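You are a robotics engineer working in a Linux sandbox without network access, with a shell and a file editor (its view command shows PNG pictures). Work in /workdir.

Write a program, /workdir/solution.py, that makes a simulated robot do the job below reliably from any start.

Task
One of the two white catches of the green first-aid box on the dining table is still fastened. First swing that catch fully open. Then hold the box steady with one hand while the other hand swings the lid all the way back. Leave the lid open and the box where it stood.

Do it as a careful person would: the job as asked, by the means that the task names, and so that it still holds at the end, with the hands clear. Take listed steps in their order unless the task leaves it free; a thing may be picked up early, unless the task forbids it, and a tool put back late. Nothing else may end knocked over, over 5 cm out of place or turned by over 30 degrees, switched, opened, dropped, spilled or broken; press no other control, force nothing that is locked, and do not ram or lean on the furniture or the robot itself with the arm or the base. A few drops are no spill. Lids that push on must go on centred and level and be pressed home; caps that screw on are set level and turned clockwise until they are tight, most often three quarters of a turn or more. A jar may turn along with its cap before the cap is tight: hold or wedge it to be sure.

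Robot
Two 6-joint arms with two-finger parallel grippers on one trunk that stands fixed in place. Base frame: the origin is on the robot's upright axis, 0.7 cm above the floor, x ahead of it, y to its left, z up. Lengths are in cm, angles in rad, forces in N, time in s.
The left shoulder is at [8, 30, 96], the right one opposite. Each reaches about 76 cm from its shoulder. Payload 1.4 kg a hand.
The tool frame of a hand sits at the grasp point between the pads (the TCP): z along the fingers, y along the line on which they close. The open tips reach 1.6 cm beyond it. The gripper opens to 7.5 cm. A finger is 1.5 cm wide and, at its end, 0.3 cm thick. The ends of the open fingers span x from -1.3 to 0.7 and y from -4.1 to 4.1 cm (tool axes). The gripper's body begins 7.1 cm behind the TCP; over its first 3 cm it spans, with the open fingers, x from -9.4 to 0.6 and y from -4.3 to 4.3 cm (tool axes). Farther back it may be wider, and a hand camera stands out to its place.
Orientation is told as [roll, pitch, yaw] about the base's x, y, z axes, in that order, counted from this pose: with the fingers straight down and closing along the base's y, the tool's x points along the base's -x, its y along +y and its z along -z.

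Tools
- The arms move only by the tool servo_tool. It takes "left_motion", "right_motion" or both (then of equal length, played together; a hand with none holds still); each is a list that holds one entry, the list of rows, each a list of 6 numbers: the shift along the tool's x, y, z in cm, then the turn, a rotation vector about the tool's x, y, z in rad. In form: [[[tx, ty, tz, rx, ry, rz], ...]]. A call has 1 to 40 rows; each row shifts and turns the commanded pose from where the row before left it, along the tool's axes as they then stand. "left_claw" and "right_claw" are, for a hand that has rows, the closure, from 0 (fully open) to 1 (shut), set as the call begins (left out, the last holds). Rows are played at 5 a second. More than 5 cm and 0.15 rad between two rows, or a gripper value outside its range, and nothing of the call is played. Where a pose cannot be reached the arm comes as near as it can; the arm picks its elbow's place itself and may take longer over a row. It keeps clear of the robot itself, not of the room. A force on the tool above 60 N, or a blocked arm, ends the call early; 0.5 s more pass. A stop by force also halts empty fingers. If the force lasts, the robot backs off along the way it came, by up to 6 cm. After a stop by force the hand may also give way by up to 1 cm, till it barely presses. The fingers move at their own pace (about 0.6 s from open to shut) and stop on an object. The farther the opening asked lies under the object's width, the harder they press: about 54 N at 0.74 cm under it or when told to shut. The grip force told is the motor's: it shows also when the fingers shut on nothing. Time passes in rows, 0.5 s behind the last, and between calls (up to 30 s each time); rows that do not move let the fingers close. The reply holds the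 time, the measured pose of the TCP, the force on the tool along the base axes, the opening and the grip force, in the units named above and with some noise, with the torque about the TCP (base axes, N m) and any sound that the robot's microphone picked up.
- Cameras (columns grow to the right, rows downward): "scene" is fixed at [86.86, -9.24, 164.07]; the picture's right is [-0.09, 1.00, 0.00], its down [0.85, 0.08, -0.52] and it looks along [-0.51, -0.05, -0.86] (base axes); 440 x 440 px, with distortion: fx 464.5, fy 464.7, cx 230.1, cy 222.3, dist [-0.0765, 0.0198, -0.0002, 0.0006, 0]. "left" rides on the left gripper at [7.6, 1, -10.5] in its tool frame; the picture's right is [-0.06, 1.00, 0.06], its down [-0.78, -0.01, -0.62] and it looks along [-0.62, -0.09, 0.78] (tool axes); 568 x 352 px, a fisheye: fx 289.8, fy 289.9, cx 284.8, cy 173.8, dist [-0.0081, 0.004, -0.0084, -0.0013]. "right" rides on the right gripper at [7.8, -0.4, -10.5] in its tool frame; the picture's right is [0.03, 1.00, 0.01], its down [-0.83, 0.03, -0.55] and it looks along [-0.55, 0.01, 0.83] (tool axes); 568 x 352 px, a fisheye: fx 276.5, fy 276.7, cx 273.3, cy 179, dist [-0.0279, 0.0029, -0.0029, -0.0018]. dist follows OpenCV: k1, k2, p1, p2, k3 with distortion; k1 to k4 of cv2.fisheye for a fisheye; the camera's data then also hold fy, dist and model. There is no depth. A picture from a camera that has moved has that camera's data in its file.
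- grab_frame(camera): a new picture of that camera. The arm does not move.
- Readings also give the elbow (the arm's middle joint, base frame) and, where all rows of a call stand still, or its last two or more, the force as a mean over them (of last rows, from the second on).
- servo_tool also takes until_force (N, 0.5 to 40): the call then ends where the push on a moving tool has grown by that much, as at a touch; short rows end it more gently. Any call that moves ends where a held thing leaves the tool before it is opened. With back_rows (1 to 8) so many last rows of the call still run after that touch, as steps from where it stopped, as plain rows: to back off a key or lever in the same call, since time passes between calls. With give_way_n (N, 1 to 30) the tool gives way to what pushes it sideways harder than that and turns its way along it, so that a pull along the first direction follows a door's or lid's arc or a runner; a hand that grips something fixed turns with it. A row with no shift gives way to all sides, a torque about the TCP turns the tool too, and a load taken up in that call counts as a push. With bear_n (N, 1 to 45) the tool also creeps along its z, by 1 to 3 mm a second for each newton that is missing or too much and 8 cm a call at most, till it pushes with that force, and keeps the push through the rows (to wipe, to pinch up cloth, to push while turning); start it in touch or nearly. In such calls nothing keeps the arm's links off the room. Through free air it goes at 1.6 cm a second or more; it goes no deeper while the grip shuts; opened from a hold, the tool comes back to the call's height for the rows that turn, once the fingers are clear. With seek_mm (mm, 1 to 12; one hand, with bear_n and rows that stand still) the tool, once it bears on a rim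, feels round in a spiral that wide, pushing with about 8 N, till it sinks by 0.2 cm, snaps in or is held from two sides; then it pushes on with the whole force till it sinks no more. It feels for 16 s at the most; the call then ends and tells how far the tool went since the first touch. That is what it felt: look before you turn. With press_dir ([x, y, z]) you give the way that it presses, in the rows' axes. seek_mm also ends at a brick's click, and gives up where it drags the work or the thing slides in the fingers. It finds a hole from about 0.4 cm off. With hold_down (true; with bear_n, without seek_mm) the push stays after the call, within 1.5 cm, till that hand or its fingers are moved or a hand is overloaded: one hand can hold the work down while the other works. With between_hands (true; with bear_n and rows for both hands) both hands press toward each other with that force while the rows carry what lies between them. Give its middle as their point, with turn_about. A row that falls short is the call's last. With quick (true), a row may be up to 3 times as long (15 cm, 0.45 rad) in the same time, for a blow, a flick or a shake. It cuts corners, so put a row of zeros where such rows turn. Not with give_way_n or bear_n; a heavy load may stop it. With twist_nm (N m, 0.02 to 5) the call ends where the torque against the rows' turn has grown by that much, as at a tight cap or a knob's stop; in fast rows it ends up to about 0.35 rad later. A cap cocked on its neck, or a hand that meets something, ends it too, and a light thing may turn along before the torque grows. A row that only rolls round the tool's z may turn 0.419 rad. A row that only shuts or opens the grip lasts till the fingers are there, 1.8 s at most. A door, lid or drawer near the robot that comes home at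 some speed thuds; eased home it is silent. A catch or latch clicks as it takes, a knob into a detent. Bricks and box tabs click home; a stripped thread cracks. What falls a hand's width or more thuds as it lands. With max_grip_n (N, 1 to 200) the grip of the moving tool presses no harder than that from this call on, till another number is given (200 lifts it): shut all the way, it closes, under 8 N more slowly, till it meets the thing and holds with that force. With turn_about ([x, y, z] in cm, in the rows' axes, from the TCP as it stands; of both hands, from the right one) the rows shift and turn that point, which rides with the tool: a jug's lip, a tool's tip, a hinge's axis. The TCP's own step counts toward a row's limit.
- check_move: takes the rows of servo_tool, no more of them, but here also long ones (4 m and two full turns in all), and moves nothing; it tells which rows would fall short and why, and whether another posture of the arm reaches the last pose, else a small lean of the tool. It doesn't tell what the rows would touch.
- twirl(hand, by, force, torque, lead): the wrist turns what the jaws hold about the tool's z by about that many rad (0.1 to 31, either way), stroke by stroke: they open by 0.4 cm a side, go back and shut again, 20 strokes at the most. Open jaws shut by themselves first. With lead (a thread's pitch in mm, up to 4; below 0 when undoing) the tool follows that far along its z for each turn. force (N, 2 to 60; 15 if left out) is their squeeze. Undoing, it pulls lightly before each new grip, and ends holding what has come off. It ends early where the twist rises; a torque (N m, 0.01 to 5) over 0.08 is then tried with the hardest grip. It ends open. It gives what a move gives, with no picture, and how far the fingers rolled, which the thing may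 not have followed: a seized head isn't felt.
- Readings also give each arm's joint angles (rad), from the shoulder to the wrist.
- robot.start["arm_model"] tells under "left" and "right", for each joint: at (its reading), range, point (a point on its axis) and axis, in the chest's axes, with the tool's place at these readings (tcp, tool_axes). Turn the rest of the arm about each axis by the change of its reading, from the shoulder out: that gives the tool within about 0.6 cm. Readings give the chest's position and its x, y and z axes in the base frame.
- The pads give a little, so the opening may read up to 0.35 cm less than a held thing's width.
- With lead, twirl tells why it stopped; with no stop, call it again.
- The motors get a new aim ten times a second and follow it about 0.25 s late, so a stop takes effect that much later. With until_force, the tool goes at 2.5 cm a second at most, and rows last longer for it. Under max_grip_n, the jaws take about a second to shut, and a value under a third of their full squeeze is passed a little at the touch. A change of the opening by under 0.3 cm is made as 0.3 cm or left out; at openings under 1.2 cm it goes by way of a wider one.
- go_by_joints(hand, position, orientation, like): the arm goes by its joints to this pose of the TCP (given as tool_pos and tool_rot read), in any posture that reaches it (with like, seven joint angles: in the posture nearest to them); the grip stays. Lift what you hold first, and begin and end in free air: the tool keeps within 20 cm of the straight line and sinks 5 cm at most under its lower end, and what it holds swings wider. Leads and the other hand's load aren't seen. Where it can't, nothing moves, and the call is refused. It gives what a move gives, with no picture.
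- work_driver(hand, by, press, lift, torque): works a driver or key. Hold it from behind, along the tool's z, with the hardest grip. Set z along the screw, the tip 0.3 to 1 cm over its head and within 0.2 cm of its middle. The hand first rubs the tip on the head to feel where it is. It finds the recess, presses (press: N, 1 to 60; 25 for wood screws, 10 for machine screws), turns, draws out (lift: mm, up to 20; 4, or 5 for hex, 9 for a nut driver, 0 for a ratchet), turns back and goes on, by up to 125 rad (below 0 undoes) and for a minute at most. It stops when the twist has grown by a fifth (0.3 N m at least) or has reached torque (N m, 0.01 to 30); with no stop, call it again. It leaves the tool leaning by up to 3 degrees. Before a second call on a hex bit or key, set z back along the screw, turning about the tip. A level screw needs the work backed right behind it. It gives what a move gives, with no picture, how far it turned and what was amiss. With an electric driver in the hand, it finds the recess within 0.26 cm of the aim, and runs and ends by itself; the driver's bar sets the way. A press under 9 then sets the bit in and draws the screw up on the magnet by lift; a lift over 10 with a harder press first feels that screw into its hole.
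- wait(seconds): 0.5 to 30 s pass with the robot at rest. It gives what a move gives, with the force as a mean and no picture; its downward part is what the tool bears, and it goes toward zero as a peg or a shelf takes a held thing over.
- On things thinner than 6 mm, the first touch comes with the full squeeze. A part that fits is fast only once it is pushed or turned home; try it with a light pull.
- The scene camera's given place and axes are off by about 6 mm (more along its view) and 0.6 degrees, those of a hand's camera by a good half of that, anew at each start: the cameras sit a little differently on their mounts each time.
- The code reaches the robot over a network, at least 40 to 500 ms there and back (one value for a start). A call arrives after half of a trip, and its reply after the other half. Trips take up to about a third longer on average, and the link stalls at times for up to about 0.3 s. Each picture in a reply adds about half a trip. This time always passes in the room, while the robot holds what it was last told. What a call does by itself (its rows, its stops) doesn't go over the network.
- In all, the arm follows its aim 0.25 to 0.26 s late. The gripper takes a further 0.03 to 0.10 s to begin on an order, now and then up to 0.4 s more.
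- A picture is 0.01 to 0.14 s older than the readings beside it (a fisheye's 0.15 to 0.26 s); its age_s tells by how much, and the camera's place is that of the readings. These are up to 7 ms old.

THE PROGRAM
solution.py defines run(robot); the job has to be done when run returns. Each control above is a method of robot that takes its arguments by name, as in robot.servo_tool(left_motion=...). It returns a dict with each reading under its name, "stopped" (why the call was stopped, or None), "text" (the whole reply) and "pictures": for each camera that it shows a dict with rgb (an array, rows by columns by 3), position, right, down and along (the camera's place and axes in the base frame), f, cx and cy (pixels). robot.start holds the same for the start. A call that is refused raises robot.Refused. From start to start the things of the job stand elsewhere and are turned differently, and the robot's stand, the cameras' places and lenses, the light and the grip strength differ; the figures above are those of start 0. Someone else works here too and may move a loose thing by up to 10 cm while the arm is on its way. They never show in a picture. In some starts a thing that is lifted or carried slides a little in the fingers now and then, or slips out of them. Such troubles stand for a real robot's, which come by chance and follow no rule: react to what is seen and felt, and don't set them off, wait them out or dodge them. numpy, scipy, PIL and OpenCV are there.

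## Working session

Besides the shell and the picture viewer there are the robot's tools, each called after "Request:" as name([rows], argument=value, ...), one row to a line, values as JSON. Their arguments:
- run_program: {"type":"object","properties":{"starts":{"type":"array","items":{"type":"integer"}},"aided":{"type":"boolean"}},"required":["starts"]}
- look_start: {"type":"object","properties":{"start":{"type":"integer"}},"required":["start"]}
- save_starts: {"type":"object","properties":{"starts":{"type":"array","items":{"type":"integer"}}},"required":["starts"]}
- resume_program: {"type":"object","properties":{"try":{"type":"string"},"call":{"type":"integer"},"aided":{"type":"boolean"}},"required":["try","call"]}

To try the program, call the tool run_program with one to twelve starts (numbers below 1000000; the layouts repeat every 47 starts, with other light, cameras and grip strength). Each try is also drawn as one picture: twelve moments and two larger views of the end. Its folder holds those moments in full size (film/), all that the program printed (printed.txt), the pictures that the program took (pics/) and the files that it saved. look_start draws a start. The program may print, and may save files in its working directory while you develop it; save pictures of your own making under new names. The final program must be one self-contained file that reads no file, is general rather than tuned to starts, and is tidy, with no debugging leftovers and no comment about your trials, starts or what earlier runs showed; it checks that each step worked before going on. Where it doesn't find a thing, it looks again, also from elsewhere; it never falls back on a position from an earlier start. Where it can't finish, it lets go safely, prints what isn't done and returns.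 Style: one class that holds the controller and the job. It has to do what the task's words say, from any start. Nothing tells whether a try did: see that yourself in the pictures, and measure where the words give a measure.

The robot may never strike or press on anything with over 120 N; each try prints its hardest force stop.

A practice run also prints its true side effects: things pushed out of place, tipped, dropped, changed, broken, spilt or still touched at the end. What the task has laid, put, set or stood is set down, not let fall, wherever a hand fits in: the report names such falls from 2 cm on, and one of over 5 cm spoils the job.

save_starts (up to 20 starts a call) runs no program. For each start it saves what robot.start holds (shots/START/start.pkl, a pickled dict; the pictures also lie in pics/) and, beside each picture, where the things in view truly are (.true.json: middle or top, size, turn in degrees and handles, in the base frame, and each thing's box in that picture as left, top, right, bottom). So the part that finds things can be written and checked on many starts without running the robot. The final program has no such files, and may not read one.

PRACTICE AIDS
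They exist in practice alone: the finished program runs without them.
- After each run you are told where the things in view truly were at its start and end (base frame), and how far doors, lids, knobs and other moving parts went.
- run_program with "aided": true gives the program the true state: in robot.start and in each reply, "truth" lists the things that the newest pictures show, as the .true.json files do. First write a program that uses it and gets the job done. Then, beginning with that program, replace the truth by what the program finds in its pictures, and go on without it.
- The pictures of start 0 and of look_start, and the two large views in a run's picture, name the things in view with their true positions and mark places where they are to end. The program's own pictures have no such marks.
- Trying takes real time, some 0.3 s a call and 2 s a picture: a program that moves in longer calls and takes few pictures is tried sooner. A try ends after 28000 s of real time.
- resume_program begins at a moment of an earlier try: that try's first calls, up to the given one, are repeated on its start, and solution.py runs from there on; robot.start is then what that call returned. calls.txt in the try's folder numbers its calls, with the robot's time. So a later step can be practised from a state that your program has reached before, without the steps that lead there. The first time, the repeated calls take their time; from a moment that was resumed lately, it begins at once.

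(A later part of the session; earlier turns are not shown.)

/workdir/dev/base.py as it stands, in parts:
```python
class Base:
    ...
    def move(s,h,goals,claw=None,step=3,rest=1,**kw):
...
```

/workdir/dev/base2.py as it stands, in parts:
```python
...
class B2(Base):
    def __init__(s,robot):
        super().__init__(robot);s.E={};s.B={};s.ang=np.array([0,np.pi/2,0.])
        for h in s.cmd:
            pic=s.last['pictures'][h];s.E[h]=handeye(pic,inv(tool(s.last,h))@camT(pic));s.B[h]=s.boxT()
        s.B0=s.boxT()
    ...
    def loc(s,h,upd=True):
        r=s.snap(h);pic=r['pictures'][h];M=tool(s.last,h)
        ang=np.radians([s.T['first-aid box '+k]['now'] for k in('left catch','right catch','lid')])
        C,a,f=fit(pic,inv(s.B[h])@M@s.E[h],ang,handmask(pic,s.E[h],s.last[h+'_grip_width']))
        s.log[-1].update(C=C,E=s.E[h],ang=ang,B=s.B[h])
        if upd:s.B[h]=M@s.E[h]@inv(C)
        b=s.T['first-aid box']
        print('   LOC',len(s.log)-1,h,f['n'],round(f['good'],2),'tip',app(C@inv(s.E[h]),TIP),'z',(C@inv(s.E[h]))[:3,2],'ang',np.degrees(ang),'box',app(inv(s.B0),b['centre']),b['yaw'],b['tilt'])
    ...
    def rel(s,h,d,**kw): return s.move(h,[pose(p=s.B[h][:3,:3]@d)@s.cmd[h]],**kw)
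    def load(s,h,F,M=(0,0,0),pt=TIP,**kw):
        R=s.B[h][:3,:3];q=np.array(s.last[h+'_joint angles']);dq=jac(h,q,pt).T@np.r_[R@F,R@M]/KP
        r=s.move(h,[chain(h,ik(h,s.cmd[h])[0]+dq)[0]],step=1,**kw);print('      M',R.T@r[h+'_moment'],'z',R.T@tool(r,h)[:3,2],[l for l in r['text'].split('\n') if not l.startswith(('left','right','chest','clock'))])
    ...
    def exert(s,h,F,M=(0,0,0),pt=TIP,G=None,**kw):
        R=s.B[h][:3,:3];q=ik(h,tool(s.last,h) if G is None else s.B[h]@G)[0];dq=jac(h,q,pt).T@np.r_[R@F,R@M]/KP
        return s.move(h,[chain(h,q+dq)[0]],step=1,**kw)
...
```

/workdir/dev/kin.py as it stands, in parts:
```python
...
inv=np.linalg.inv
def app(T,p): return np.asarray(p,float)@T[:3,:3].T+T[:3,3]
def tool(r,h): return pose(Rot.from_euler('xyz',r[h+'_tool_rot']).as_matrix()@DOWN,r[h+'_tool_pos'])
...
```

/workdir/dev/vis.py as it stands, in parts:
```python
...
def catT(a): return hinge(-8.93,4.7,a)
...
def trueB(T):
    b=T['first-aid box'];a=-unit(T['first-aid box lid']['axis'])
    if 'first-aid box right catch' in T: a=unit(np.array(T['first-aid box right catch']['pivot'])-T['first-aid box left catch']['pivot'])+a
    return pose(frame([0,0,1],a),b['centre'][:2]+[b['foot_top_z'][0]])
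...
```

View /workdir/runs/008_start0/film.png

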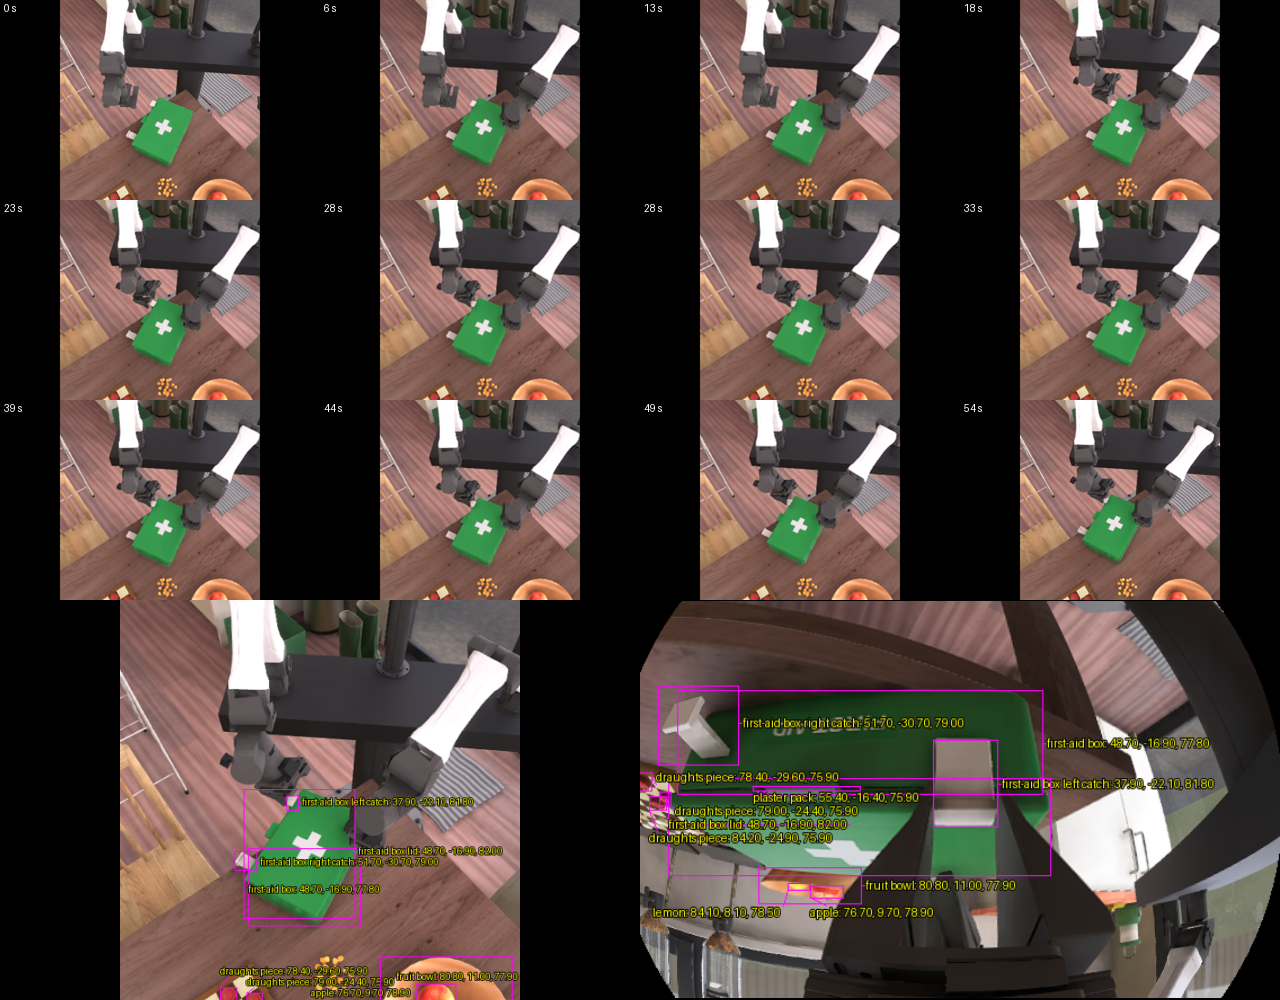

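```bash
cd /workdir/dev; sed -n 20,26p ../runs/008_start0/calls.txt; cat >> base2.py <<'E'
def resumed(robot,run):
    s=B2.__new__(B2);Base.__init__(s,robot);t=robot.start['clock'];s.E={};s.B={}
    for h,C,r in pickle.load(open(f'/workdir/runs/{run}/mlog.pkl','rb')):
        if r['clock']<=t+.3:s.cmd[h]=C
    L=pickle.load(open(f'/workdir/runs/{run}/log.pkl','rb'));s.B0=trueB(L[0]['T'])
    for l in L:
        if l['last']['clock']<=t+.3 and 'E' in l: s.E[l['cam']]=l['E'];s.B[l['cam']]=tool(l['last'],l['cam'])@l['E']@inv(l['C']);s.T=dict(l['T'])
    return s
E
cat > e7.py <<'E'
def run(robot):
    s=resumed(robot,'008_start0');h='right';g='left';z=[0,0.8,-1];x=[0,-1,0]
    G=inv(s.B[h])@tool(s.last,h)
    for i in range(1,10):
        s.exert(h,[0,-6,0],G=catT(np.radians(2.5*i))@G)
        s.loc(h,False)
        if s.T['first-aid box left catch']['now']>8: break
    else: return
    s.exert(h,[0,0,0]);s.move(h,[],claw=1,rest=4,max_grip_n=12);s.loc(h,False);a0=s.T['first-aid box left catch']['now']
    p=app(catT(np.radians(a0)),[0,-9.6,8.8])
    for a in[30,45,60,75,90,100]:
        if a<a0:continue
        q=app(catT(np.radians(a)),[0,-9.6,8.8]);s.rel(h,q-p,step=.4);p=q;s.loc(h,False)
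E
cat kin.py vis.py base.py base2.py e7.py > ../solution.py
```

```text
20 31.3 s servo_tool
21 31.6 s grab_frame
22 33.1 s servo_tool
23 33.4 s grab_frame
24 35.0 s servo_tool
25 35.2 s grab_frame
26 36.8 s servo_tool
```

Request:
resume_program(try="008_start0", call=24, aided=true)

```text
start 0: the program ran to its end; ended at 50 s after 18 calls; force stops 0; side effects: first aid lid is still touched; first aid left is still touched; picture: runs/009_start0/film.png
truly, at the start (base frame, cm): first-aid box left catch middle [39.4, -18.5, 81.8], turned to 0.0 degrees (shut 0.0, open 90.0); first-aid box middle [50.0, -12.9, 77.8], turned -21.0 degrees; first-aid box lid middle [50.0, -13.0, 82.0], turned to -0.0 degrees (shut 0.0, open 100.0); first-aid box right catch middle [53.4, -26.7, 79.0], turned to 90.0 degrees (shut 0.0, open 90.0); saline bottle middle [42.8, -14.5, 77.6], turned -21.0 degrees; saline bottle middle [39.7, -13.3, 77.6], turned -21.0 degrees; bandage roll middle [47.4, -7.3, 77.2]; bandage roll middle [43.1, -5.6, 77.2]; plaster pack middle [56.7, -12.2, 75.9], turned -18.0 degrees; right charger bay spring contact middle [43.3, 61.0, 83.5], slid to -0.0 (shut 0.0, open 0.3); battery charger middle [42.8, 64.6, 82.8], turned -48.0 degrees; draughts piece middle [78.4, -29.6, 75.9], turned 125.0 degrees; draughts piece middle [79.0, -24.4, 75.9], turned 125.0 degrees; apple middle [76.7, 9.7, 78.9], turned 137.0 degrees
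truly, at the end (base frame, cm): first-aid box left catch middle [39.1, -19.0, 81.8], turned to 0.2 degrees (shut 0.0, open 90.0); first-aid box middle [49.8, -13.5, 77.8], turned -21.0 degrees; first-aid box lid middle [49.7, -13.6, 82.0], turned to -0.0 degrees (shut 0.0, open 100.0); bandage roll middle [42.8, -6.2, 77.2]; bandage roll middle [47.1, -7.8, 77.2]; saline bottle middle [39.5, -13.9, 77.6], turned -21.0 degrees; saline bottle middle [42.5, -15.0, 77.6], turned -21.0 degrees; plaster pack middle [56.4, -12.8, 75.9], turned -18.0 degrees; first-aid box right catch middle [53.1, -27.2, 79.0], turned to 90.0 degrees (shut 0.0, open 90.0); apple middle [76.7, 9.7, 78.9], turned 137.0 degrees; draughts piece middle [79.0, -24.4, 75.9], turned 125.0 degrees; fruit bowl middle [80.8, 11.0, 77.9], turned 77.0 degrees; draughts piece middle [78.4, -29.6, 75.9], turned 125.0 degrees; apple middle [81.8, 15.3, 78.8], turned 77.0 degrees; draughts piece middle [84.2, -24.9, 75.9], turned 125.0 degrees
truly, parts that move: first-aid box left catch turns from 0 (shut) to 90 (open) degrees: 0 at the start, 0 to 0.3 on the way, 0.2 at the end; first-aid box lid turns from 0 (shut) to 100 (open) degrees: -0 at the start, -0 to -0 on the way, -0 at the end; first-aid box right catch turns from 0 (shut) to 90 (open) degrees: 90 at the start, 90 to 90 on the way, 90 at the end; right charger bay spring contact slides from 0 (shut) to 3 (open) mm: -0 at the start, -0 to -0 on the way, -0 at the end; saline bottle flap turns from 0 (shut) to 130 (open) degrees: -0 at the start, -0 to -0 on the way, -0 at the end
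r t 36.1 tip [-8.   -9.66  8.07] W [-4.26 -9.86 -1.61  1.24 -1.11 -0.65] w 2.76 54.3 
   LOC 0 right 213 0.88 tip [-8.03 -9.66  8.09] z [ 0.    0.65 -0.76] ang [ 0.2 90.  -0. ] box [0.06 0.13 3.5 ] -20.0 0
r t 37.8 tip [-8.   -9.61  8.04] W [-1.46 -9.28  0.14  0.59 -0.35 -0.14] w 2.76 54.3 
   LOC 1 right 214 0.87 tip [-8.03 -9.58  8.06] z [ 0.01  0.69 -0.72] ang [ 0.2 90.  -0. ] box [0.09 0.03 3.5 ] -20.0 0
r t 39.4 tip [-7.97 -9.6   8.02] W [ -1.17 -10.57   0.5    0.71  -0.27  -0.09] w 2.75 53.0 
   LOC 2 right 212 0.83 tip [-8.02 -9.55  8.06] z [ 0.01  0.73 -0.69] ang [ 0.2 90.  -0. ] box [0.09 0.03 3.5 ] -20.0 0
r t 41.1 tip [-7.95 -9.57  8.01] W [ -1.61 -12.49   0.73   1.    -0.38  -0.19] w 2.75 54.1 
   LOC 3 right 204 0.74 tip [-8.03 -9.53  8.06] z [ 0.01  0.76 -0.65] ang [ 0.2 90.  -0. ] box [0.09 0.03 3.5 ] -20.0 0
r t 42.7 tip [-7.96 -9.58  8.  ] W [  0.46 -13.11   1.24   0.71   0.1    0.33] w 2.74 53.8 
   LOC 4 right 190 0.73 tip [-8.03 -9.42  8.03] z [ 0.01  0.79 -0.62] ang [ 0.2 90.  -0. ] box [0.09 0.03 3.5 ] -20.0 0
r t 44.3 tip [-8.07 -9.75  8.01] W [  1.8  -13.51   0.11   0.89   0.29   0.56] w 2.74 54.5 
   LOC 5 right 242 0.57 tip [-8.03 -9.84  8.08] z [ 0.01  0.83 -0.55] ang [ 0.2 90.  -0. ] box [ 0.07 -0.19  3.5 ] -21.0 0
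r t 46.0 tip [-8.08 -9.88  7.99] W [  1.1  -12.66   0.41   0.58   0.17   0.43] w 2.74 54.0 
   LOC 6 right 242 0.62 tip [-8.05 -9.34  8.02] z [ 0.01  0.84 -0.54] ang [ 0.2 90.  -0. ] box [ 0.05 -0.41  3.5 ] -21.0 0
r t 47.6 tip [-8.06 -9.88  8.  ] W [  0.16 -14.4   -0.96   1.13  -0.1    0.19] w 2.74 53.8 
   LOC 7 right 170 0.79 tip [-8.04 -9.43  8.05] z [ 0.01  0.86 -0.5 ] ang [ 0.2 90.  -0. ] box [-0.05 -0.44  3.5 ] -21.0 0
r t 49.2 tip [ -8.09 -10.03   8.03] W [  1.54 -14.23  -2.34   1.19   0.1    0.48] w 2.75 54.1 
   LOC 8 right 160 0.83 tip [-8.03 -9.38  8.05] z [ 0.01  0.89 -0.46] ang [ 0.3 90.  -0. ] box [ 0.02 -0.63  3.5 ] -21.0 0
```

```bash
cd /workdir/dev; cat > e7.py <<'E'
def run(robot):
    s=resumed(robot,'008_start0');h='right';g='left';z=[0,0.8,-1];x=[0,-1,0]
    G=inv(s.B[h])@tool(s.last,h);H=inv(s.B[g])@tool(s.last,g)
    for f in range(10,42,4):
        s.exert(g,[0,f-2,-35],G=H)
        s.exert(h,[0,-f,-.2*f],G=catT(np.radians(2.5))@inv(s.B[h])@tool(s.last,h));print('   read',s.B[h][:3,:3].T@s.last[h+'_wrist_force'],s.B[h][:3,:3].T@s.last[h+'_moment'])
        s.loc(h,False)
        if s.T['first-aid box left catch']['now']>8: break
    else: return
    s.exert(g,[0,0,-35],G=H)
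    s.exert(h,[0,0,0]);s.move(h,[],claw=1,rest=4,max_grip_n=12);s.loc(h,False);a0=s.T['first-aid box left catch']['now']
    p=app(catT(np.radians(a0)),[0,-9.6,8.8])
    for a in[30,45,60,75,90,100]:
        if a<a0:continue
        q=app(catT(np.radians(a)),[0,-9.6,8.8]);s.rel(h,q-p,step=.4);p=q;s.loc(h,False)
E
cat kin.py vis.py base.py base2.py e7.py > ../solution.py
```

```text
(no output)
```

Request:
resume_program(try="008_start0", call=24, aided=true)

```text
start 0: the program crashed; ended at 65 s after 24 calls; force stops 0; side effects: first aid was pushed out of place; first aid left is still touched; first aid hangs over the edge; picture: runs/010_start0/film.png
truly, at the start (base frame, cm): first-aid box left catch middle [39.4, -18.5, 81.8], turned to 0.0 degrees (shut 0.0, open 90.0); first-aid box middle [50.0, -12.9, 77.8], turned -21.0 degrees; first-aid box lid middle [50.0, -13.0, 82.0], turned to -0.0 degrees (shut 0.0, open 100.0); first-aid box right catch middle [53.4, -26.7, 79.0], turned to 90.0 degrees (shut 0.0, open 90.0); saline bottle middle [42.8, -14.5, 77.6], turned -21.0 degrees; saline bottle middle [39.7, -13.3, 77.6], turned -21.0 degrees; bandage roll middle [47.4, -7.3, 77.2]; bandage roll middle [43.1, -5.6, 77.2]; plaster pack middle [56.7, -12.2, 75.9], turned -18.0 degrees; right charger bay spring contact middle [43.3, 61.0, 83.5], slid to -0.0 (shut 0.0, open 0.3); battery charger middle [42.8, 64.6, 82.8], turned -48.0 degrees; draughts piece middle [78.4, -29.6, 75.9], turned 125.0 degrees; draughts piece middle [79.0, -24.4, 75.9], turned 125.0 degrees; apple middle [76.7, 9.7, 78.9], turned 137.0 degrees
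truly, at the end (base frame, cm): first-aid box left catch middle [30.9, -34.7, 77.2], turned to -0.0 degrees (shut 0.0, open 90.0); first-aid box middle [42.9, -31.0, 76.7], turned -33.0 degrees; first-aid box lid middle [42.0, -31.9, 80.7], turned to -0.0 degrees (shut 0.0, open 100.0); first-aid box right catch middle [43.5, -45.0, 75.1], turned to 90.0 degrees (shut 0.0, open 90.0); apple middle [76.7, 9.7, 78.9], turned 137.0 degrees; fruit bowl middle [80.8, 11.0, 77.9], turned 77.0 degrees; apple middle [81.8, 15.3, 78.8], turned 77.0 degrees; lemon middle [84.1, 8.1, 78.5], turned -163.0 degrees; draughts piece middle [79.0, -24.4, 75.9], turned 125.0 degrees
truly, parts that move: first-aid box left catch turns from 0 (shut) to 90 (open) degrees: 0 at the start, 0 to 0.2 on the way, -0 at the end; first-aid box lid turns from 0 (shut) to 100 (open) degrees: -0 at the start, -0 to -0 on the way, -0 at the end; first-aid box right catch turns from 0 (shut) to 90 (open) degrees: 90 at the start, 90 to 90 on the way, 90 at the end; right charger bay spring contact slides from 0 (shut) to 3 (open) mm: -0 at the start, -0 to -0 on the way, -0 at the end
3  7.02  8.19] W [-32.91  27.73 -44.05  -1.62  -8.5    3.51] w 0.0 37.7  stops so far: 1
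r t 56.2 tip [ -7.46 -11.65   7.85] W [-12.48 -31.63 -13.38   2.54  -3.2   -2.3 ] w 2.76 54.0  stops so far: 1
   read [-2.19 10.31 12.81] [ 0.38 -0.12  0.03]
   LOC 5 right 214 0.89 tip [-8.03 -9.64  8.07] z [ 0.01  0.67 -0.74] ang [ 0.1 90.  -0. ] box [ 0.56 -1.5   3.5 ] -19.0 0
l t 58.1 tip [-6.35  7.88  8.15] W [-54.    32.45 -47.53  -2.5  -13.81   5.3 ] w 0.0 37.8  stops so far: 1
r t 59.7 tip [ -6.76 -15.54   7.67] W [-21.74 -23.95 -23.74   2.51  -5.66  -3.11] w 2.75 54.3  stops so far: 1
   read [-1.58  3.64 21.02] [ 0.77 -0.21  0.15]
   LOC 6 right 184 0.18 tip [ -6.69 -13.49   9.16] z [-0.04  0.58 -0.82] ang [ 0. 90. -0.] box [ 2.04 -5.75  3.5 ] -22.0 0
l t 61.8 tip [-10.01  17.39   2.13] W [-60.52  24.25 -31.2   -0.02 -14.38   1.33] w 0.0 37.9  stops so far: 1
r t 64.1 tip [-10.57 -28.5    3.39] W [-19.88 -23.11   5.16   3.16  -4.95  -0.25] w 2.76 54.1  stops so far: 1
   read [-1.52 -0.84  0.43] [-0.   -0.27 -0.1 ]
Traceback (most recent call last):
  File "solution.py", line 261, in run
    s.loc(h,False)
    ~~~~~^^^^^^^^^
  File "solution.py", line 222, in loc
    C,a,f=fit(pic,inv(s.B[h])@M@s.E[h],ang,handmask(pic,s.E[h],s.last[h+'_grip_width']))
          ~~~^^^^^^^^^^^^^^^^^^^^^^^^^^^^^^^^^^^^^^^^^^^^^^^^^^^^^^^^^^^^^^^^^^^^^^^^^^^
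  File "solution.py", line 135, in fit
    C,a=st(x);k,q,n,w,off=measure(pic,M,mask,C,a,reach,P)
                          ~~~~~~~^^^^^^^^^^^^^^^^^^^^^^^^
  File "solution.py", line 122, in measure
    t=np.arange(-reach-4,reach+4.01,.5);q=p[:,None]+t[None,:,None]*n[:,None];rgb=sample(M[...,:3],q);S=sample(M[...,3:],q);bad=sample(mask,q)>0
                                                                                 ~~~~~~^^^^^^^^^^^^^
  File "solution.py", line 107, in sample
    def sample(M,px): return cv2.remap(M,px[...,0].astype(np.float32),px[...,1].astype(np.float32),cv2.INTER_LINEAR,borderMode=cv2.BORDER_REPLICATE)
                             ~~~~~~~~~^^^^^^^^^^^^^^^^^^^^^^^^^^^^^^^^^^^^^^^^^^^^^^^^^^^^^^^^^^^^^^^^^^^^^^^^^^^^^^^^^^^^^^^^^^^^^^^^^^^^^^^^^^^^^^
cv2.error: OpenCV(4.12.0) /io/opencv/modules/imgproc/src/imgwarp.cpp:1703: error: (-215:Assertion failed) !_map1.empty() in function 'remap'
```

```bash
cd /workdir; head -c 6000 runs/010_start0/printed.txt; echo; ls dev; wc -l dev/*.py
```

```text
l t 36.3 tip [-7.72  5.87  6.83] W [  4.74   7.28 -34.63   0.25   1.17  -0.47] w 0.0 37.8 
r t 37.9 tip [-8.08 -9.84  7.97] W [ -5.76 -13.84  -4.     1.48  -1.51  -0.91] w 2.76 54.1 
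   read [ 1.26 12.17  3.37] [-0.25 -0.02 -0.  ]
   LOC 0 right 212 0.88 tip [-8.04 -9.65  8.08] z [ 0.    0.65 -0.76] ang [ 0.2 90.  -0. ] box [0.09 0.03 3.5 ] -20.0 0
l t 40.4 tip [-6.67  4.87  8.65] W [ 18.82   7.38 -34.84   1.7    4.34  -2.1 ] w 0.0 37.4 stopped in row 4 (left hand): the arm was blocked; the commanded pose is now the measured one stops so far: 1 stopped in row 4 (left hand): the arm was blocked; the commanded pose is now the measured one
r t 41.8 tip [-8.06 -9.72  8.12] W [ -7.48 -18.09  -6.16   1.98  -1.9   -1.35] w 2.76 54.4  stops so far: 1
   read [-2.3   2.51  4.36] [-0.15  0.03 -0.01]
   LOC 1 right 214 0.88 tip [-8.03 -9.65  8.09] z [ 0.    0.67 -0.75] ang [ 0.1 90.  -0. ] box [0.09 0.03 3.5 ] -20.0 0
l t 43.8 tip [-6.79  5.6   8.37] W [ -9.82  15.8  -39.92  -0.57  -2.76   1.16] w 0.0 37.7  stops so far: 1
r t 45.4 tip [-8.03 -9.99  8.01] W [ -6.33 -22.52  -6.91   2.02  -1.67  -1.14] w 2.76 54.2  stops so far: 1
   read [-1.11  5.04  5.35] [-0.05 -0.03 -0.03]
   LOC 2 right 214 0.88 tip [-8.03 -9.61  8.07] z [ 0.    0.68 -0.74] ang [ 0.1 90.  -0. ] box [ 0.16 -0.15  3.5 ] -20.0 0
l t 47.4 tip [-6.8   5.85  8.31] W [-11.58  19.43 -40.43  -0.65  -3.2    1.44] w 0.0 38.1  stops so far: 1
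r t 49.0 tip [ -8.   -10.23   7.93] W [ -8.82 -27.81  -9.57   2.76  -2.37  -1.61] w 2.76 54.2  stops so far: 1
   read [-2.32  8.    7.86] [-0.11 -0.1   0.02]
   LOC 3 right 215 0.87 tip [-8.04 -9.61  8.07] z [ 0.    0.68 -0.73] ang [ 0.2 90.  -0. ] box [ 0.1  -0.28  3.5 ] -20.0 0
l t 51.0 tip [-6.73  6.36  8.26] W [-18.64  23.61 -41.85  -1.06  -4.97   2.19] w 0.0 37.7  stops so far: 1
r t 52.6 tip [ -7.77 -10.81   7.89] W [-16.22 -29.9  -12.37   3.11  -4.08  -2.99] w 2.76 53.6  stops so far: 1
   read [-3.4   9.94  9.35] [ 0.15 -0.16  0.02]
   LOC 4 right 214 0.88 tip [-8.03 -9.61  8.07] z [ 0.    0.68 -0.74] ang [ 0.1 90.  -0. ] box [ 0.24 -0.66  3.5 ] -19.0 0
l t 54.6 tip [-6.63  7.02  8.19] W [-32.91  27.73 -44.05  -1.62  -8.5    3.51] w 0.0 37.7  stops so far: 1
r t 56.2 tip [ -7.46 -11.65   7.85] W [-12.48 -31.63 -13.38   2.54  -3.2   -2.3 ] w 2.76 54.0  stops so far: 1
   read [-2.19 10.31 12.81] [ 0.38 -0.12  0.03]
   LOC 5 right 214 0.89 tip [-8.03 -9.64  8.07] z [ 0.01  0.67 -0.74] ang [ 0.1 90.  -0. ] box [ 0.56 -1.5   3.5 ] -19.0 0
l t 58.1 tip [-6.35  7.88  8.15] W [-54.    32.45 -47.53  -2.5  -13.81   5.3 ] w 0.0 37.8  stops so far: 1
r t 59.7 tip [ -6.76 -15.54   7.67] W [-21.74 -23.95 -23.74   2.51  -5.66  -3.11] w 2.75 54.3  stops so far: 1
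   read [-1.58  3.64 21.02] [ 0.77 -0.21  0.15]
   LOC 6 right 184 0.18 tip [ -6.69 -13.49   9.16] z [-0.04  0.58 -0.82] ang [ 0. 90. -0.] box [ 2.04 -5.75  3.5 ] -22.0 0
l t 61.8 tip [-10.01  17.39   2.13] W [-60.52  24.25 -31.2   -0.02 -14.38   1.33] w 0.0 37.9  stops so far: 1
r t 64.1 tip [-10.57 -28.5    3.39] W [-19.88 -23.11   5.16   3.16  -4.95  -0.25] w 2.76 54.1  stops so far: 1
   read [-1.52 -0.84  0.43] [-0.   -0.27 -0.1 ]
Traceback (most recent call last):
  File "solution.py", line 261, in run
    s.loc(h,False)
    ~~~~~^^^^^^^^^
  File "solution.py", line 222, in loc
    C,a,f=fit(pic,inv(s.B[h])@M@s.E[h],ang,handmask(pic,s.E[h],s.last[h+'_grip_width']))
          ~~~^^^^^^^^^^^^^^^^^^^^^^^^^^^^^^^^^^^^^^^^^^^^^^^^^^^^^^^^^^^^^^^^^^^^^^^^^^^
  File "solution.py", line 135, in fit
    C,a=st(x);k,q,n,w,off=measure(pic,M,mask,C,a,reach,P)
                          ~~~~~~~^^^^^^^^^^^^^^^^^^^^^^^^
  File "solution.py", line 122, in measure
    t=np.arange(-reach-4,reach+4.01,.5);q=p[:,None]+t[None,:,None]*n[:,None];rgb=sample(M[...,:3],q);S=sample(M[...,3:],q);bad=sample(mask,q)>0
                                                                                 ~~~~~~^^^^^^^^^^^^^
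  File "solution.py", line 107, in sample
    def sample(M,px): return cv2.remap(M,px[...,0].astype(np.float32),px[...,1].astype(np.float32),cv2.INTER_LINEAR,borderMode=cv2.BORDER_REPLICATE)
                             ~~~~~~~~~^^^^^^^^^^^^^^^^^^^^^^^^^^^^^^^^^^^^^^^^^^^^^^^^^^^^^^^^^^^^^^^^^^^^^^^^^^^^^^^^^^^^^^^^^^^^^^^^^^^^^^^^^^^^^^
cv2.error: OpenCV(4.12.0) /io/opencv/modules/imgproc/src/imgwarp.cpp:1703: error: (-215:Assertion failed) !_map1.empty() in function 'remap'


base.py
base2.py
e1.py
e2.py
e3.py
e4.py
e5.py
e6.py
e7.py
kin.py
mont.py
t1.py
t2.py
t3.py
t4.py
t5.py
vis.py
   36 dev/base.py
   49 dev/base2.py
   17 dev/e1.py
   20 dev/e2.py
   26 dev/e3.py
   30 dev/e4.py
   34 dev/e5.py
   35 dev/e6.py
   15 dev/e7.py
   41 dev/kin.py
   14 dev/mont.py
    9 dev/t1.py
   26 dev/t2.py
   16 dev/t3.py
   46 dev/t4.py
    7 dev/t5.py
  128 dev/vis.py
  549 total
```

```bash
cd /workdir; cat dev/kin.py dev/vis.py
```

```text
import numpy as np, pickle, json
from scipy.spatial.transform import Rotation as Rot
DOWN=np.diag([-1.,1,-1])
def unit(v):
    v=np.asarray(v,float); return v/np.linalg.norm(v,axis=-1,keepdims=True)
def pose(R=np.eye(3),p=(0,0,0)):
    T=np.eye(4);T[:3,:3]=R;T[:3,3]=p;return T
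def rv(v): return Rot.from_rotvec(v).as_matrix()
inv=np.linalg.inv
def app(T,p): return np.asarray(p,float)@T[:3,:3].T+T[:3,3]
def tool(r,h): return pose(Rot.from_euler('xyz',r[h+'_tool_rot']).as_matrix()@DOWN,r[h+'_tool_pos'])
def frame(z,x):
    z=unit(z);x=np.asarray(x,float);x=unit(x-z*(x@z));return np.c_[x,np.cross(z,x),z]
def fk(m,q,chest=(0,0,96)):
    T=np.eye(4)
    for p,a,q0,qi in zip(m['point'],m['axis'],m['at'],q):
        R=rv(np.array(a)*(qi-q0));T=T@pose(R,p-R@p)
    return pose(p=chest)@T@pose(np.array(m['tool_axes']).T,m['tcp'])
def ik(h,T):
    s=1 if h=='left' else -1
    R=T[...,:3,:3];W=T[...,:3,3]+R@np.array([-4.4,0,-16.65])-[6,30*s,96]
    a=np.arctan2(W[...,1],W[...,0]);e=np.stack([np.cos(a),np.sin(a),0*a],-1);n=np.stack([-np.sin(a),np.cos(a),0*a],-1)
    z=R[...,2];x=R[...,0]
    side=np.arcsin(np.clip((z*n).sum(-1),-1,1));dip=np.arctan2(-z[...,2],(z*e).sum(-1))
    r=np.hypot(W[...,0],W[...,1])-2-7.39*np.cos(dip);hh=W[...,2]+7.39*np.sin(dip)
    D=np.hypot(r,hh);L1,L2=26.4,25.22
    up=np.arctan2(hh,r)+np.arccos(np.clip((L1**2+D**2-L2**2)/(2*L1*D),-1,1))
    bend=np.pi-np.arccos(np.clip((L1**2+L2**2-D**2)/(2*L1*L2),-1,1))
    a5=e*np.sin(dip)[...,None]+np.array([0,0,1.])*np.cos(dip)[...,None]
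    roll=np.arctan2((np.cross(-a5,x)*z).sum(-1),(-a5*x).sum(-1))
    return np.stack([-s*a,np.pi/2-up,0*a,bend+0.242,dip+up-bend-0.242,np.pi/2+s*side,-s*roll],-1),D
def chain(h,q):
    s=1 if h=='left' else -1;a=-s*q[0];e=np.array([np.cos(a),np.sin(a),0]);n=np.array([-np.sin(a),np.cos(a),0]);u=np.array([0,0,1.])
    up=np.pi/2-q[1];fo=up-q[3]+.242;dip=q[4]-up+q[3];side=s*(q[5]-np.pi/2);roll=-s*q[6]
    p0=np.array([6,30*s,96.]);p1=p0+2*e;p2=p1+26.4*(e*np.cos(up)+u*np.sin(up));p3=p2+25.22*(e*np.cos(fo)+u*np.sin(fo))
    d=e*np.cos(dip)-u*np.sin(dip);a5=e*np.sin(dip)+u*np.cos(dip);p4=p3+7.39*d;z=d*np.cos(side)+n*np.sin(side)
    x=rv(z*roll)@-a5;R=np.c_[x,np.cross(z,x),z]
    return pose(R,p4+R@[4.4,0,16.65]),np.array([p0,p1,p1,p2,p3,p4,p4]),np.array([-s*u,n,0*n,n,n,s*a5,-s*z])
def jac(h,q,pt=(0,0,0)):
    T,p,a=chain(h,q);return np.vstack([np.cross(a,app(T,pt)-p).T/100,a.T])
KP=np.array([80,80,1,80,10,10,10.])
import cv2
from scipy import ndimage as ndi
PAR=dict(bu=12.48,bv=8.46,br=1.2,lu=12.48,lv=8.47,l0=7.0,l1=8.37,lr=.5,tu=2.,tv=10.,t0=7.4,t1=7.97,pu=1.4,p0=4.62,pf=9.13,pb=8.71,cu=1.41,cf=10.01,cb=8.02,c0=8.51,c1=9.01,xl=3.52,xw=1.13,b0=0.28)
def hinge(v,z,a):
    R=rv([a,0,0]);p=np.array([0,v,z]);return pose(R,p-R@p)
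def lidT(a): return hinge(8.7,7.2,-a)
def catT(a): return hinge(-8.93,4.7,a)
def parts(ang,P=None):
    class p: pass
    for k,v in (P or PAR).items(): setattr(p,k,v)
    L=lidT(ang[2]);o=[(np.eye(4),[-p.bu,-p.bv,p.b0],[p.bu,p.bv,7.],p.br,1),(L,[-p.lu,-p.lv,p.l0],[p.lu,p.lv,p.l1],p.lr,1),(L,[-p.tu,-p.tv,p.t0],[p.tu,-8.4,p.t1],.15,1),
     (L,[-p.xl,-p.xw,p.l1],[p.xl,p.xw,p.l1+.02],0,2),(L,[-p.xw,-p.xl,p.l1],[p.xw,p.xl,p.l1+.02],0,2)]
    for u,a in zip((-8,8),ang):
        C=catT(a);o+=[(C,[u-p.pu,-p.pf,p.p0],[u+p.pu,-p.pb,p.c0+.1],.03,2),(C,[u-p.cu,-p.cf,p.c0],[u+p.cu,-p.cb,p.c1],.06,2)]
    return o
def camT(pic):
    U,_,V=np.linalg.svd(np.c_[pic['right'],pic['down'],pic['along']]);return pose(U@V,pic['position'])
def project(pic,X):
    d=pic['dist'];r=np.hypot(X[...,0],X[...,1])+1e-9
    if pic['model']=='fisheye':
        t=np.arctan2(r,X[...,2]);t2=np.minimum(t,1.25)**2;k=t*(1+t2*(d[0]+t2*(d[1]+t2*(d[2]+t2*d[3]))))/r
    else:
        t2=(r/X[...,2])**2;k=(1+t2*(d[0]+t2*d[1]))/X[...,2]
    return np.stack([pic['cx']+pic['f']*k*X[...,0],pic['cy']+pic['fy']*k*X[...,1]],-1)
def rays(pic,px):
    K=np.array([[pic['f'],0,pic['cx']],[0,pic['fy'],pic['cy']],[0,0,1]]);px=np.array(px,float).reshape(-1,1,2)
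    u=(cv2.fisheye if pic['model']=='fisheye' else cv2).undistortPoints(px,K,np.array(pic['dist'],float))[:,0]
    return unit(np.c_[u,np.ones(len(u))])
def cast(pts,eye,X):
    out=[]
    for T,lo,hi,r,c in pts:
        Ti=inv(T);o=app(Ti,eye);d=app(Ti,X)-o+1e-12
        r=r if r<1 else 0;a=(np.array(lo)+.2*r-o)/d;b=(np.array(hi)-.2*r-o)/d
        t0=np.minimum(a,b).max(1);t1=np.maximum(a,b).min(1)
        out.append(np.where((t0<t1)&(t0>0),t0,np.inf))
    return np.array(out)
def template():
    I,S,D=[],[],[]
    for i,(T,lo,hi,r,c) in enumerate(parts([0,0,0])):
        for ax in range(3):
            n=int(round((hi[ax]-lo[ax]-2*r)/(.6 if i<2 else .3)))
            for a in(-1,1):
                for b in(-1,1):
                    for t in (np.arange(n)+.5)/max(n,1)*2-1:
                        I.append(i);S.append(np.roll([t,a,b],ax));D.append(np.roll([1,0,0],ax))
    return np.array(I),np.array(S),np.array(D,float)
TI,TS,TD=template()
def contour(ang,eye,P=None,sel=None):
    pts=parts(ang,P);k=np.arange(len(TI)) if sel is None else sel;I=TI[k];S=TS[k];D=TD[k]
    T=np.array([p[0] for p in pts])[I];lo,hi,r,c=[np.array([p[j] for p in pts])[I] for j in(1,2,3,4)];r=r[:,None];r0=r;r=np.where((I==0)[:,None]&(D[:,2:]==0),0,r)
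    R=T[:,:3,:3];X=(lo+hi)/2+S*((hi-lo)/2-np.where(D>0,r0,r));e=np.einsum('nji,nj->ni',R,eye-T[:,:3,3])
    N=unit(np.cross(D,X-e));N*=np.sign((N*S).sum(1))[:,None];ok=(N*S).min(1)>-1e-9
    X=np.einsum('nij,nj->ni',R,X+r*N)+T[:,:3,3];N=np.einsum('nij,nj->ni',R,N)
    if sel is not None: return X
    k,X,N,I,c=k[ok],X[ok],N[ok],I[ok],c[ok];cl=np.array([p[4] for p in pts]);ok=np.ones(len(k),bool);outs=[]
    for off in(-.1,.08,.3):
        t=cast(pts,eye,X+off*N);t[I,np.arange(len(I))]=np.inf
        ok&=t.min(0)>.995 if off>0 else t[2:].min(0)>.98
        outs.append(np.where(np.isfinite(t.min(0)),cl[t.argmin(0)],0))
    ok&=(outs[1]==outs[2])&(outs[1]!=c)
    return k[ok],X[ok],N[ok],c[ok],outs[1][ok]
def maps(pic):
    im=cv2.GaussianBlur(pic['rgb'].astype(np.float32),(0,0),.7);R,G,B=im[...,0],im[...,1],im[...,2]
    g=np.minimum(G-R,2.5*(G-B))/(G+R+20)
    return np.dstack([im,np.clip((g-.03)/.14,0,1),im.min(2)/120])
def sample(M,px): return cv2.remap(M,px[...,0].astype(np.float32),px[...,1].astype(np.float32),cv2.INTER_LINEAR,borderMode=cv2.BORDER_REPLICATE)
def handmask(pic,E,w):
    H,W=pic['rgb'].shape[:2];m=np.zeros((H,W),np.uint8);Ei=inv(E)
    for s in(-1,1):
        lev=[[(x,s*(w/2+y),z) for x in(x0,x1) for y in(0,th)] for z,x0,x1,th in[(1.6,-.3,.7,.3),(-2,-3,.8,1.2),(-5.7,-7,1,2.9),(-7.2,-9.4,1,2.9)]]
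        for a,b in zip(lev,lev[1:]): cv2.fillConvexPoly(m,cv2.convexHull(project(pic,app(Ei,a+b)).astype(np.int32)),1)
    b=[(x,y,z) for x in(-9.4,.8) for y in np.linspace(-6,6,7) for z in(-6,-10)]
    cv2.fillConvexPoly(m,cv2.convexHull(project(pic,app(Ei,b)).astype(np.int32)),1)
    m=cv2.dilate(m,np.ones((21,21),np.uint8))
    m|=cv2.dilate(cv2.morphologyEx((pic['rgb'].max(2)<12).astype(np.uint8),cv2.MORPH_OPEN,np.ones((5,5),np.uint8)),np.ones((13,13),np.uint8))
    return m
def measure(pic,M,mask,C,ang,reach,P=None):
    k,X,N,ci,co=contour(ang,C[:3,3],P);Ci=inv(C);p=project(pic,app(Ci,X));n=project(pic,app(Ci,X+.01*N))-p;n=unit(n)
    H,W=mask.shape;ok=(p[:,0]>3)&(p[:,0]<W-4)&(p[:,1]>3)&(p[:,1]<H-4);ok[ok]=mask[p[ok,1].astype(int),p[ok,0].astype(int)]==0
    k,p,n,ci,co=k[ok],p[ok],n[ok],ci[ok],co[ok]
    t=np.arange(-reach-4,reach+4.01,.5);q=p[:,None]+t[None,:,None]*n[:,None];rgb=sample(M[...,:3],q);S=sample(M[...,3:],q);bad=sample(mask,q)>0
    f=np.where((ci==1)[:,None],S[...,0],np.where((co==1)[:,None],-S[...,0],S[...,1]))
    d=np.zeros_like(f);d[:,8:-8]=f[:,5:-11]-f[:,11:-5];d[bad]=0
    j=(d*np.exp(-.5*(t/reach)**2)).argmax(1);a=np.arange(len(j));w=np.clip(d[a,j]*2.5-.5,0,1)
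    win=rgb[a[:,None],j[:,None]+np.arange(-6,7)];dc=win[:,:2].mean(1)-win[:,-2:].mean(1)
    g=np.maximum(0,((win[:,:-1]-win[:,1:])*dc[:,None]).sum(2))**2+1e-9
    off=t[j]+(g*(np.arange(12)-5.5)*.5).sum(1)/g.sum(1)
    return k,p+off[:,None]*n,n,w,off
def fit(pic,C0,ang,mask,free=(),reaches=(30,30,20,20,12,8,5,3,3),P=None,sig=(2,.1)):
    M=maps(pic);ang=np.array(ang,float);free=list(free);x=np.zeros(6+len(free));pw=np.r_[[1/sig[0]]*3,[1/sig[1]]*3,[2]*len(free)]
    def st(x):
        a=ang.copy();a[free]+=x[6:];return C0@pose(rv(x[3:6]),x[:3]),a
    for reach in reaches:
        C,a=st(x);k,q,n,w,off=measure(pic,M,mask,C,a,reach,P)
        def res(x):
            C,a=st(x);return ((project(pic,app(inv(C),contour(a,C[:3,3],P,k)))-q)*n).sum(1)
        r=res(x);J=np.array([(res(x+1e-4*e)-r)/1e-4 for e in np.eye(len(x))]).T;dx=0*x
        for it in range(5):
            W=w/(1+((r+J@dx)/(reach/4))**2)/(reach*.8)**2
            dx=-np.linalg.solve(J.T@(J*W[:,None])+np.diag(pw**2),J.T@(W*r)+pw**2*x)
        x=x+dx
    e=np.abs(r+J@dx);C,a=st(x)
    return C,a,dict(n=len(e),good=float(((e<1.5)&(w>.2)).mean()),med=float(np.median(e[w>.2])),k=k,q=q,nn=n,w=w,e=e)
def overlay(pic,C,a,info=None,sc=2,P=None):
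    im=cv2.resize(pic['rgb'],None,fx=sc,fy=sc,interpolation=cv2.INTER_CUBIC)
    k=info['k'] if info else contour(a,C[:3,3],P)[0];p=project(pic,app(inv(C),contour(a,C[:3,3],P,k)))
    for i,u in enumerate(p):
        good=info is None or(info['e'][i]<1.5 and info['w'][i]>.2)
        cv2.circle(im,tuple(np.round((u+.5)*sc-.5).astype(int).tolist()),1,(255,0,255) if good else(255,255,0),-1)
    return im
def trueB(T):
    b=T['first-aid box'];a=-unit(T['first-aid box lid']['axis'])
    if 'first-aid box right catch' in T: a=unit(np.array(T['first-aid box right catch']['pivot'])-T['first-aid box left catch']['pivot'])+a
    return pose(frame([0,0,1],a),b['centre'][:2]+[b['foot_top_z'][0]])
def outline():
    X=[];N=[];Z=np.array([1.3,.5,-.5,-1.5,-2.5,-3.5]);z=np.linspace(1.3,-3.5,25);zi=z[:15]
    for s in(-1,1):
        for c in(np.c_[0*z+.65,s*np.interp(-z,-Z,[4.13,4.27,4.44,4.71,5.14,5.55]),z],np.c_[np.interp(-zi,-Z[:4],[-.62,-1.39,-2.08,-2.68]),0*zi+s*3.75,zi],np.c_[[.65]*4,s*np.linspace(3.78,3.92,4),[1.58]*4]):
            X.append(c);N.append(np.gradient(c,axis=0))
    return np.vstack(X),np.vstack(N)
def handeye(pic,E):
    im=np.log(cv2.GaussianBlur(pic['rgb'].astype(np.float32),(0,0),.9)+20);m=im.mean(2,keepdims=True);im=m+3*(im-m)
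    G=cv2.Sobel(im,-1,1,0)/8,cv2.Sobel(im,-1,0,1)/8;X,N=outline();Ei=inv(E)
    t=unit(project(pic,app(Ei,X+.1*N))-project(pic,app(Ei,X)));grid=np.mgrid[-10:11,-10:11,-10:11].reshape(3,-1).T;D=np.zeros(3)
    for st in(.1,.02):
        Ds=D+grid*st;p=project(pic,app(Ei,X[None]-Ds[:,None]))
        g=np.linalg.norm(sample(G[0],p)*t[:,1:]-sample(G[1],p)*t[:,:1],axis=2);D=Ds[(g/(g+.1)).mean(1).argmax()]
    return pose(p=D)@E
```

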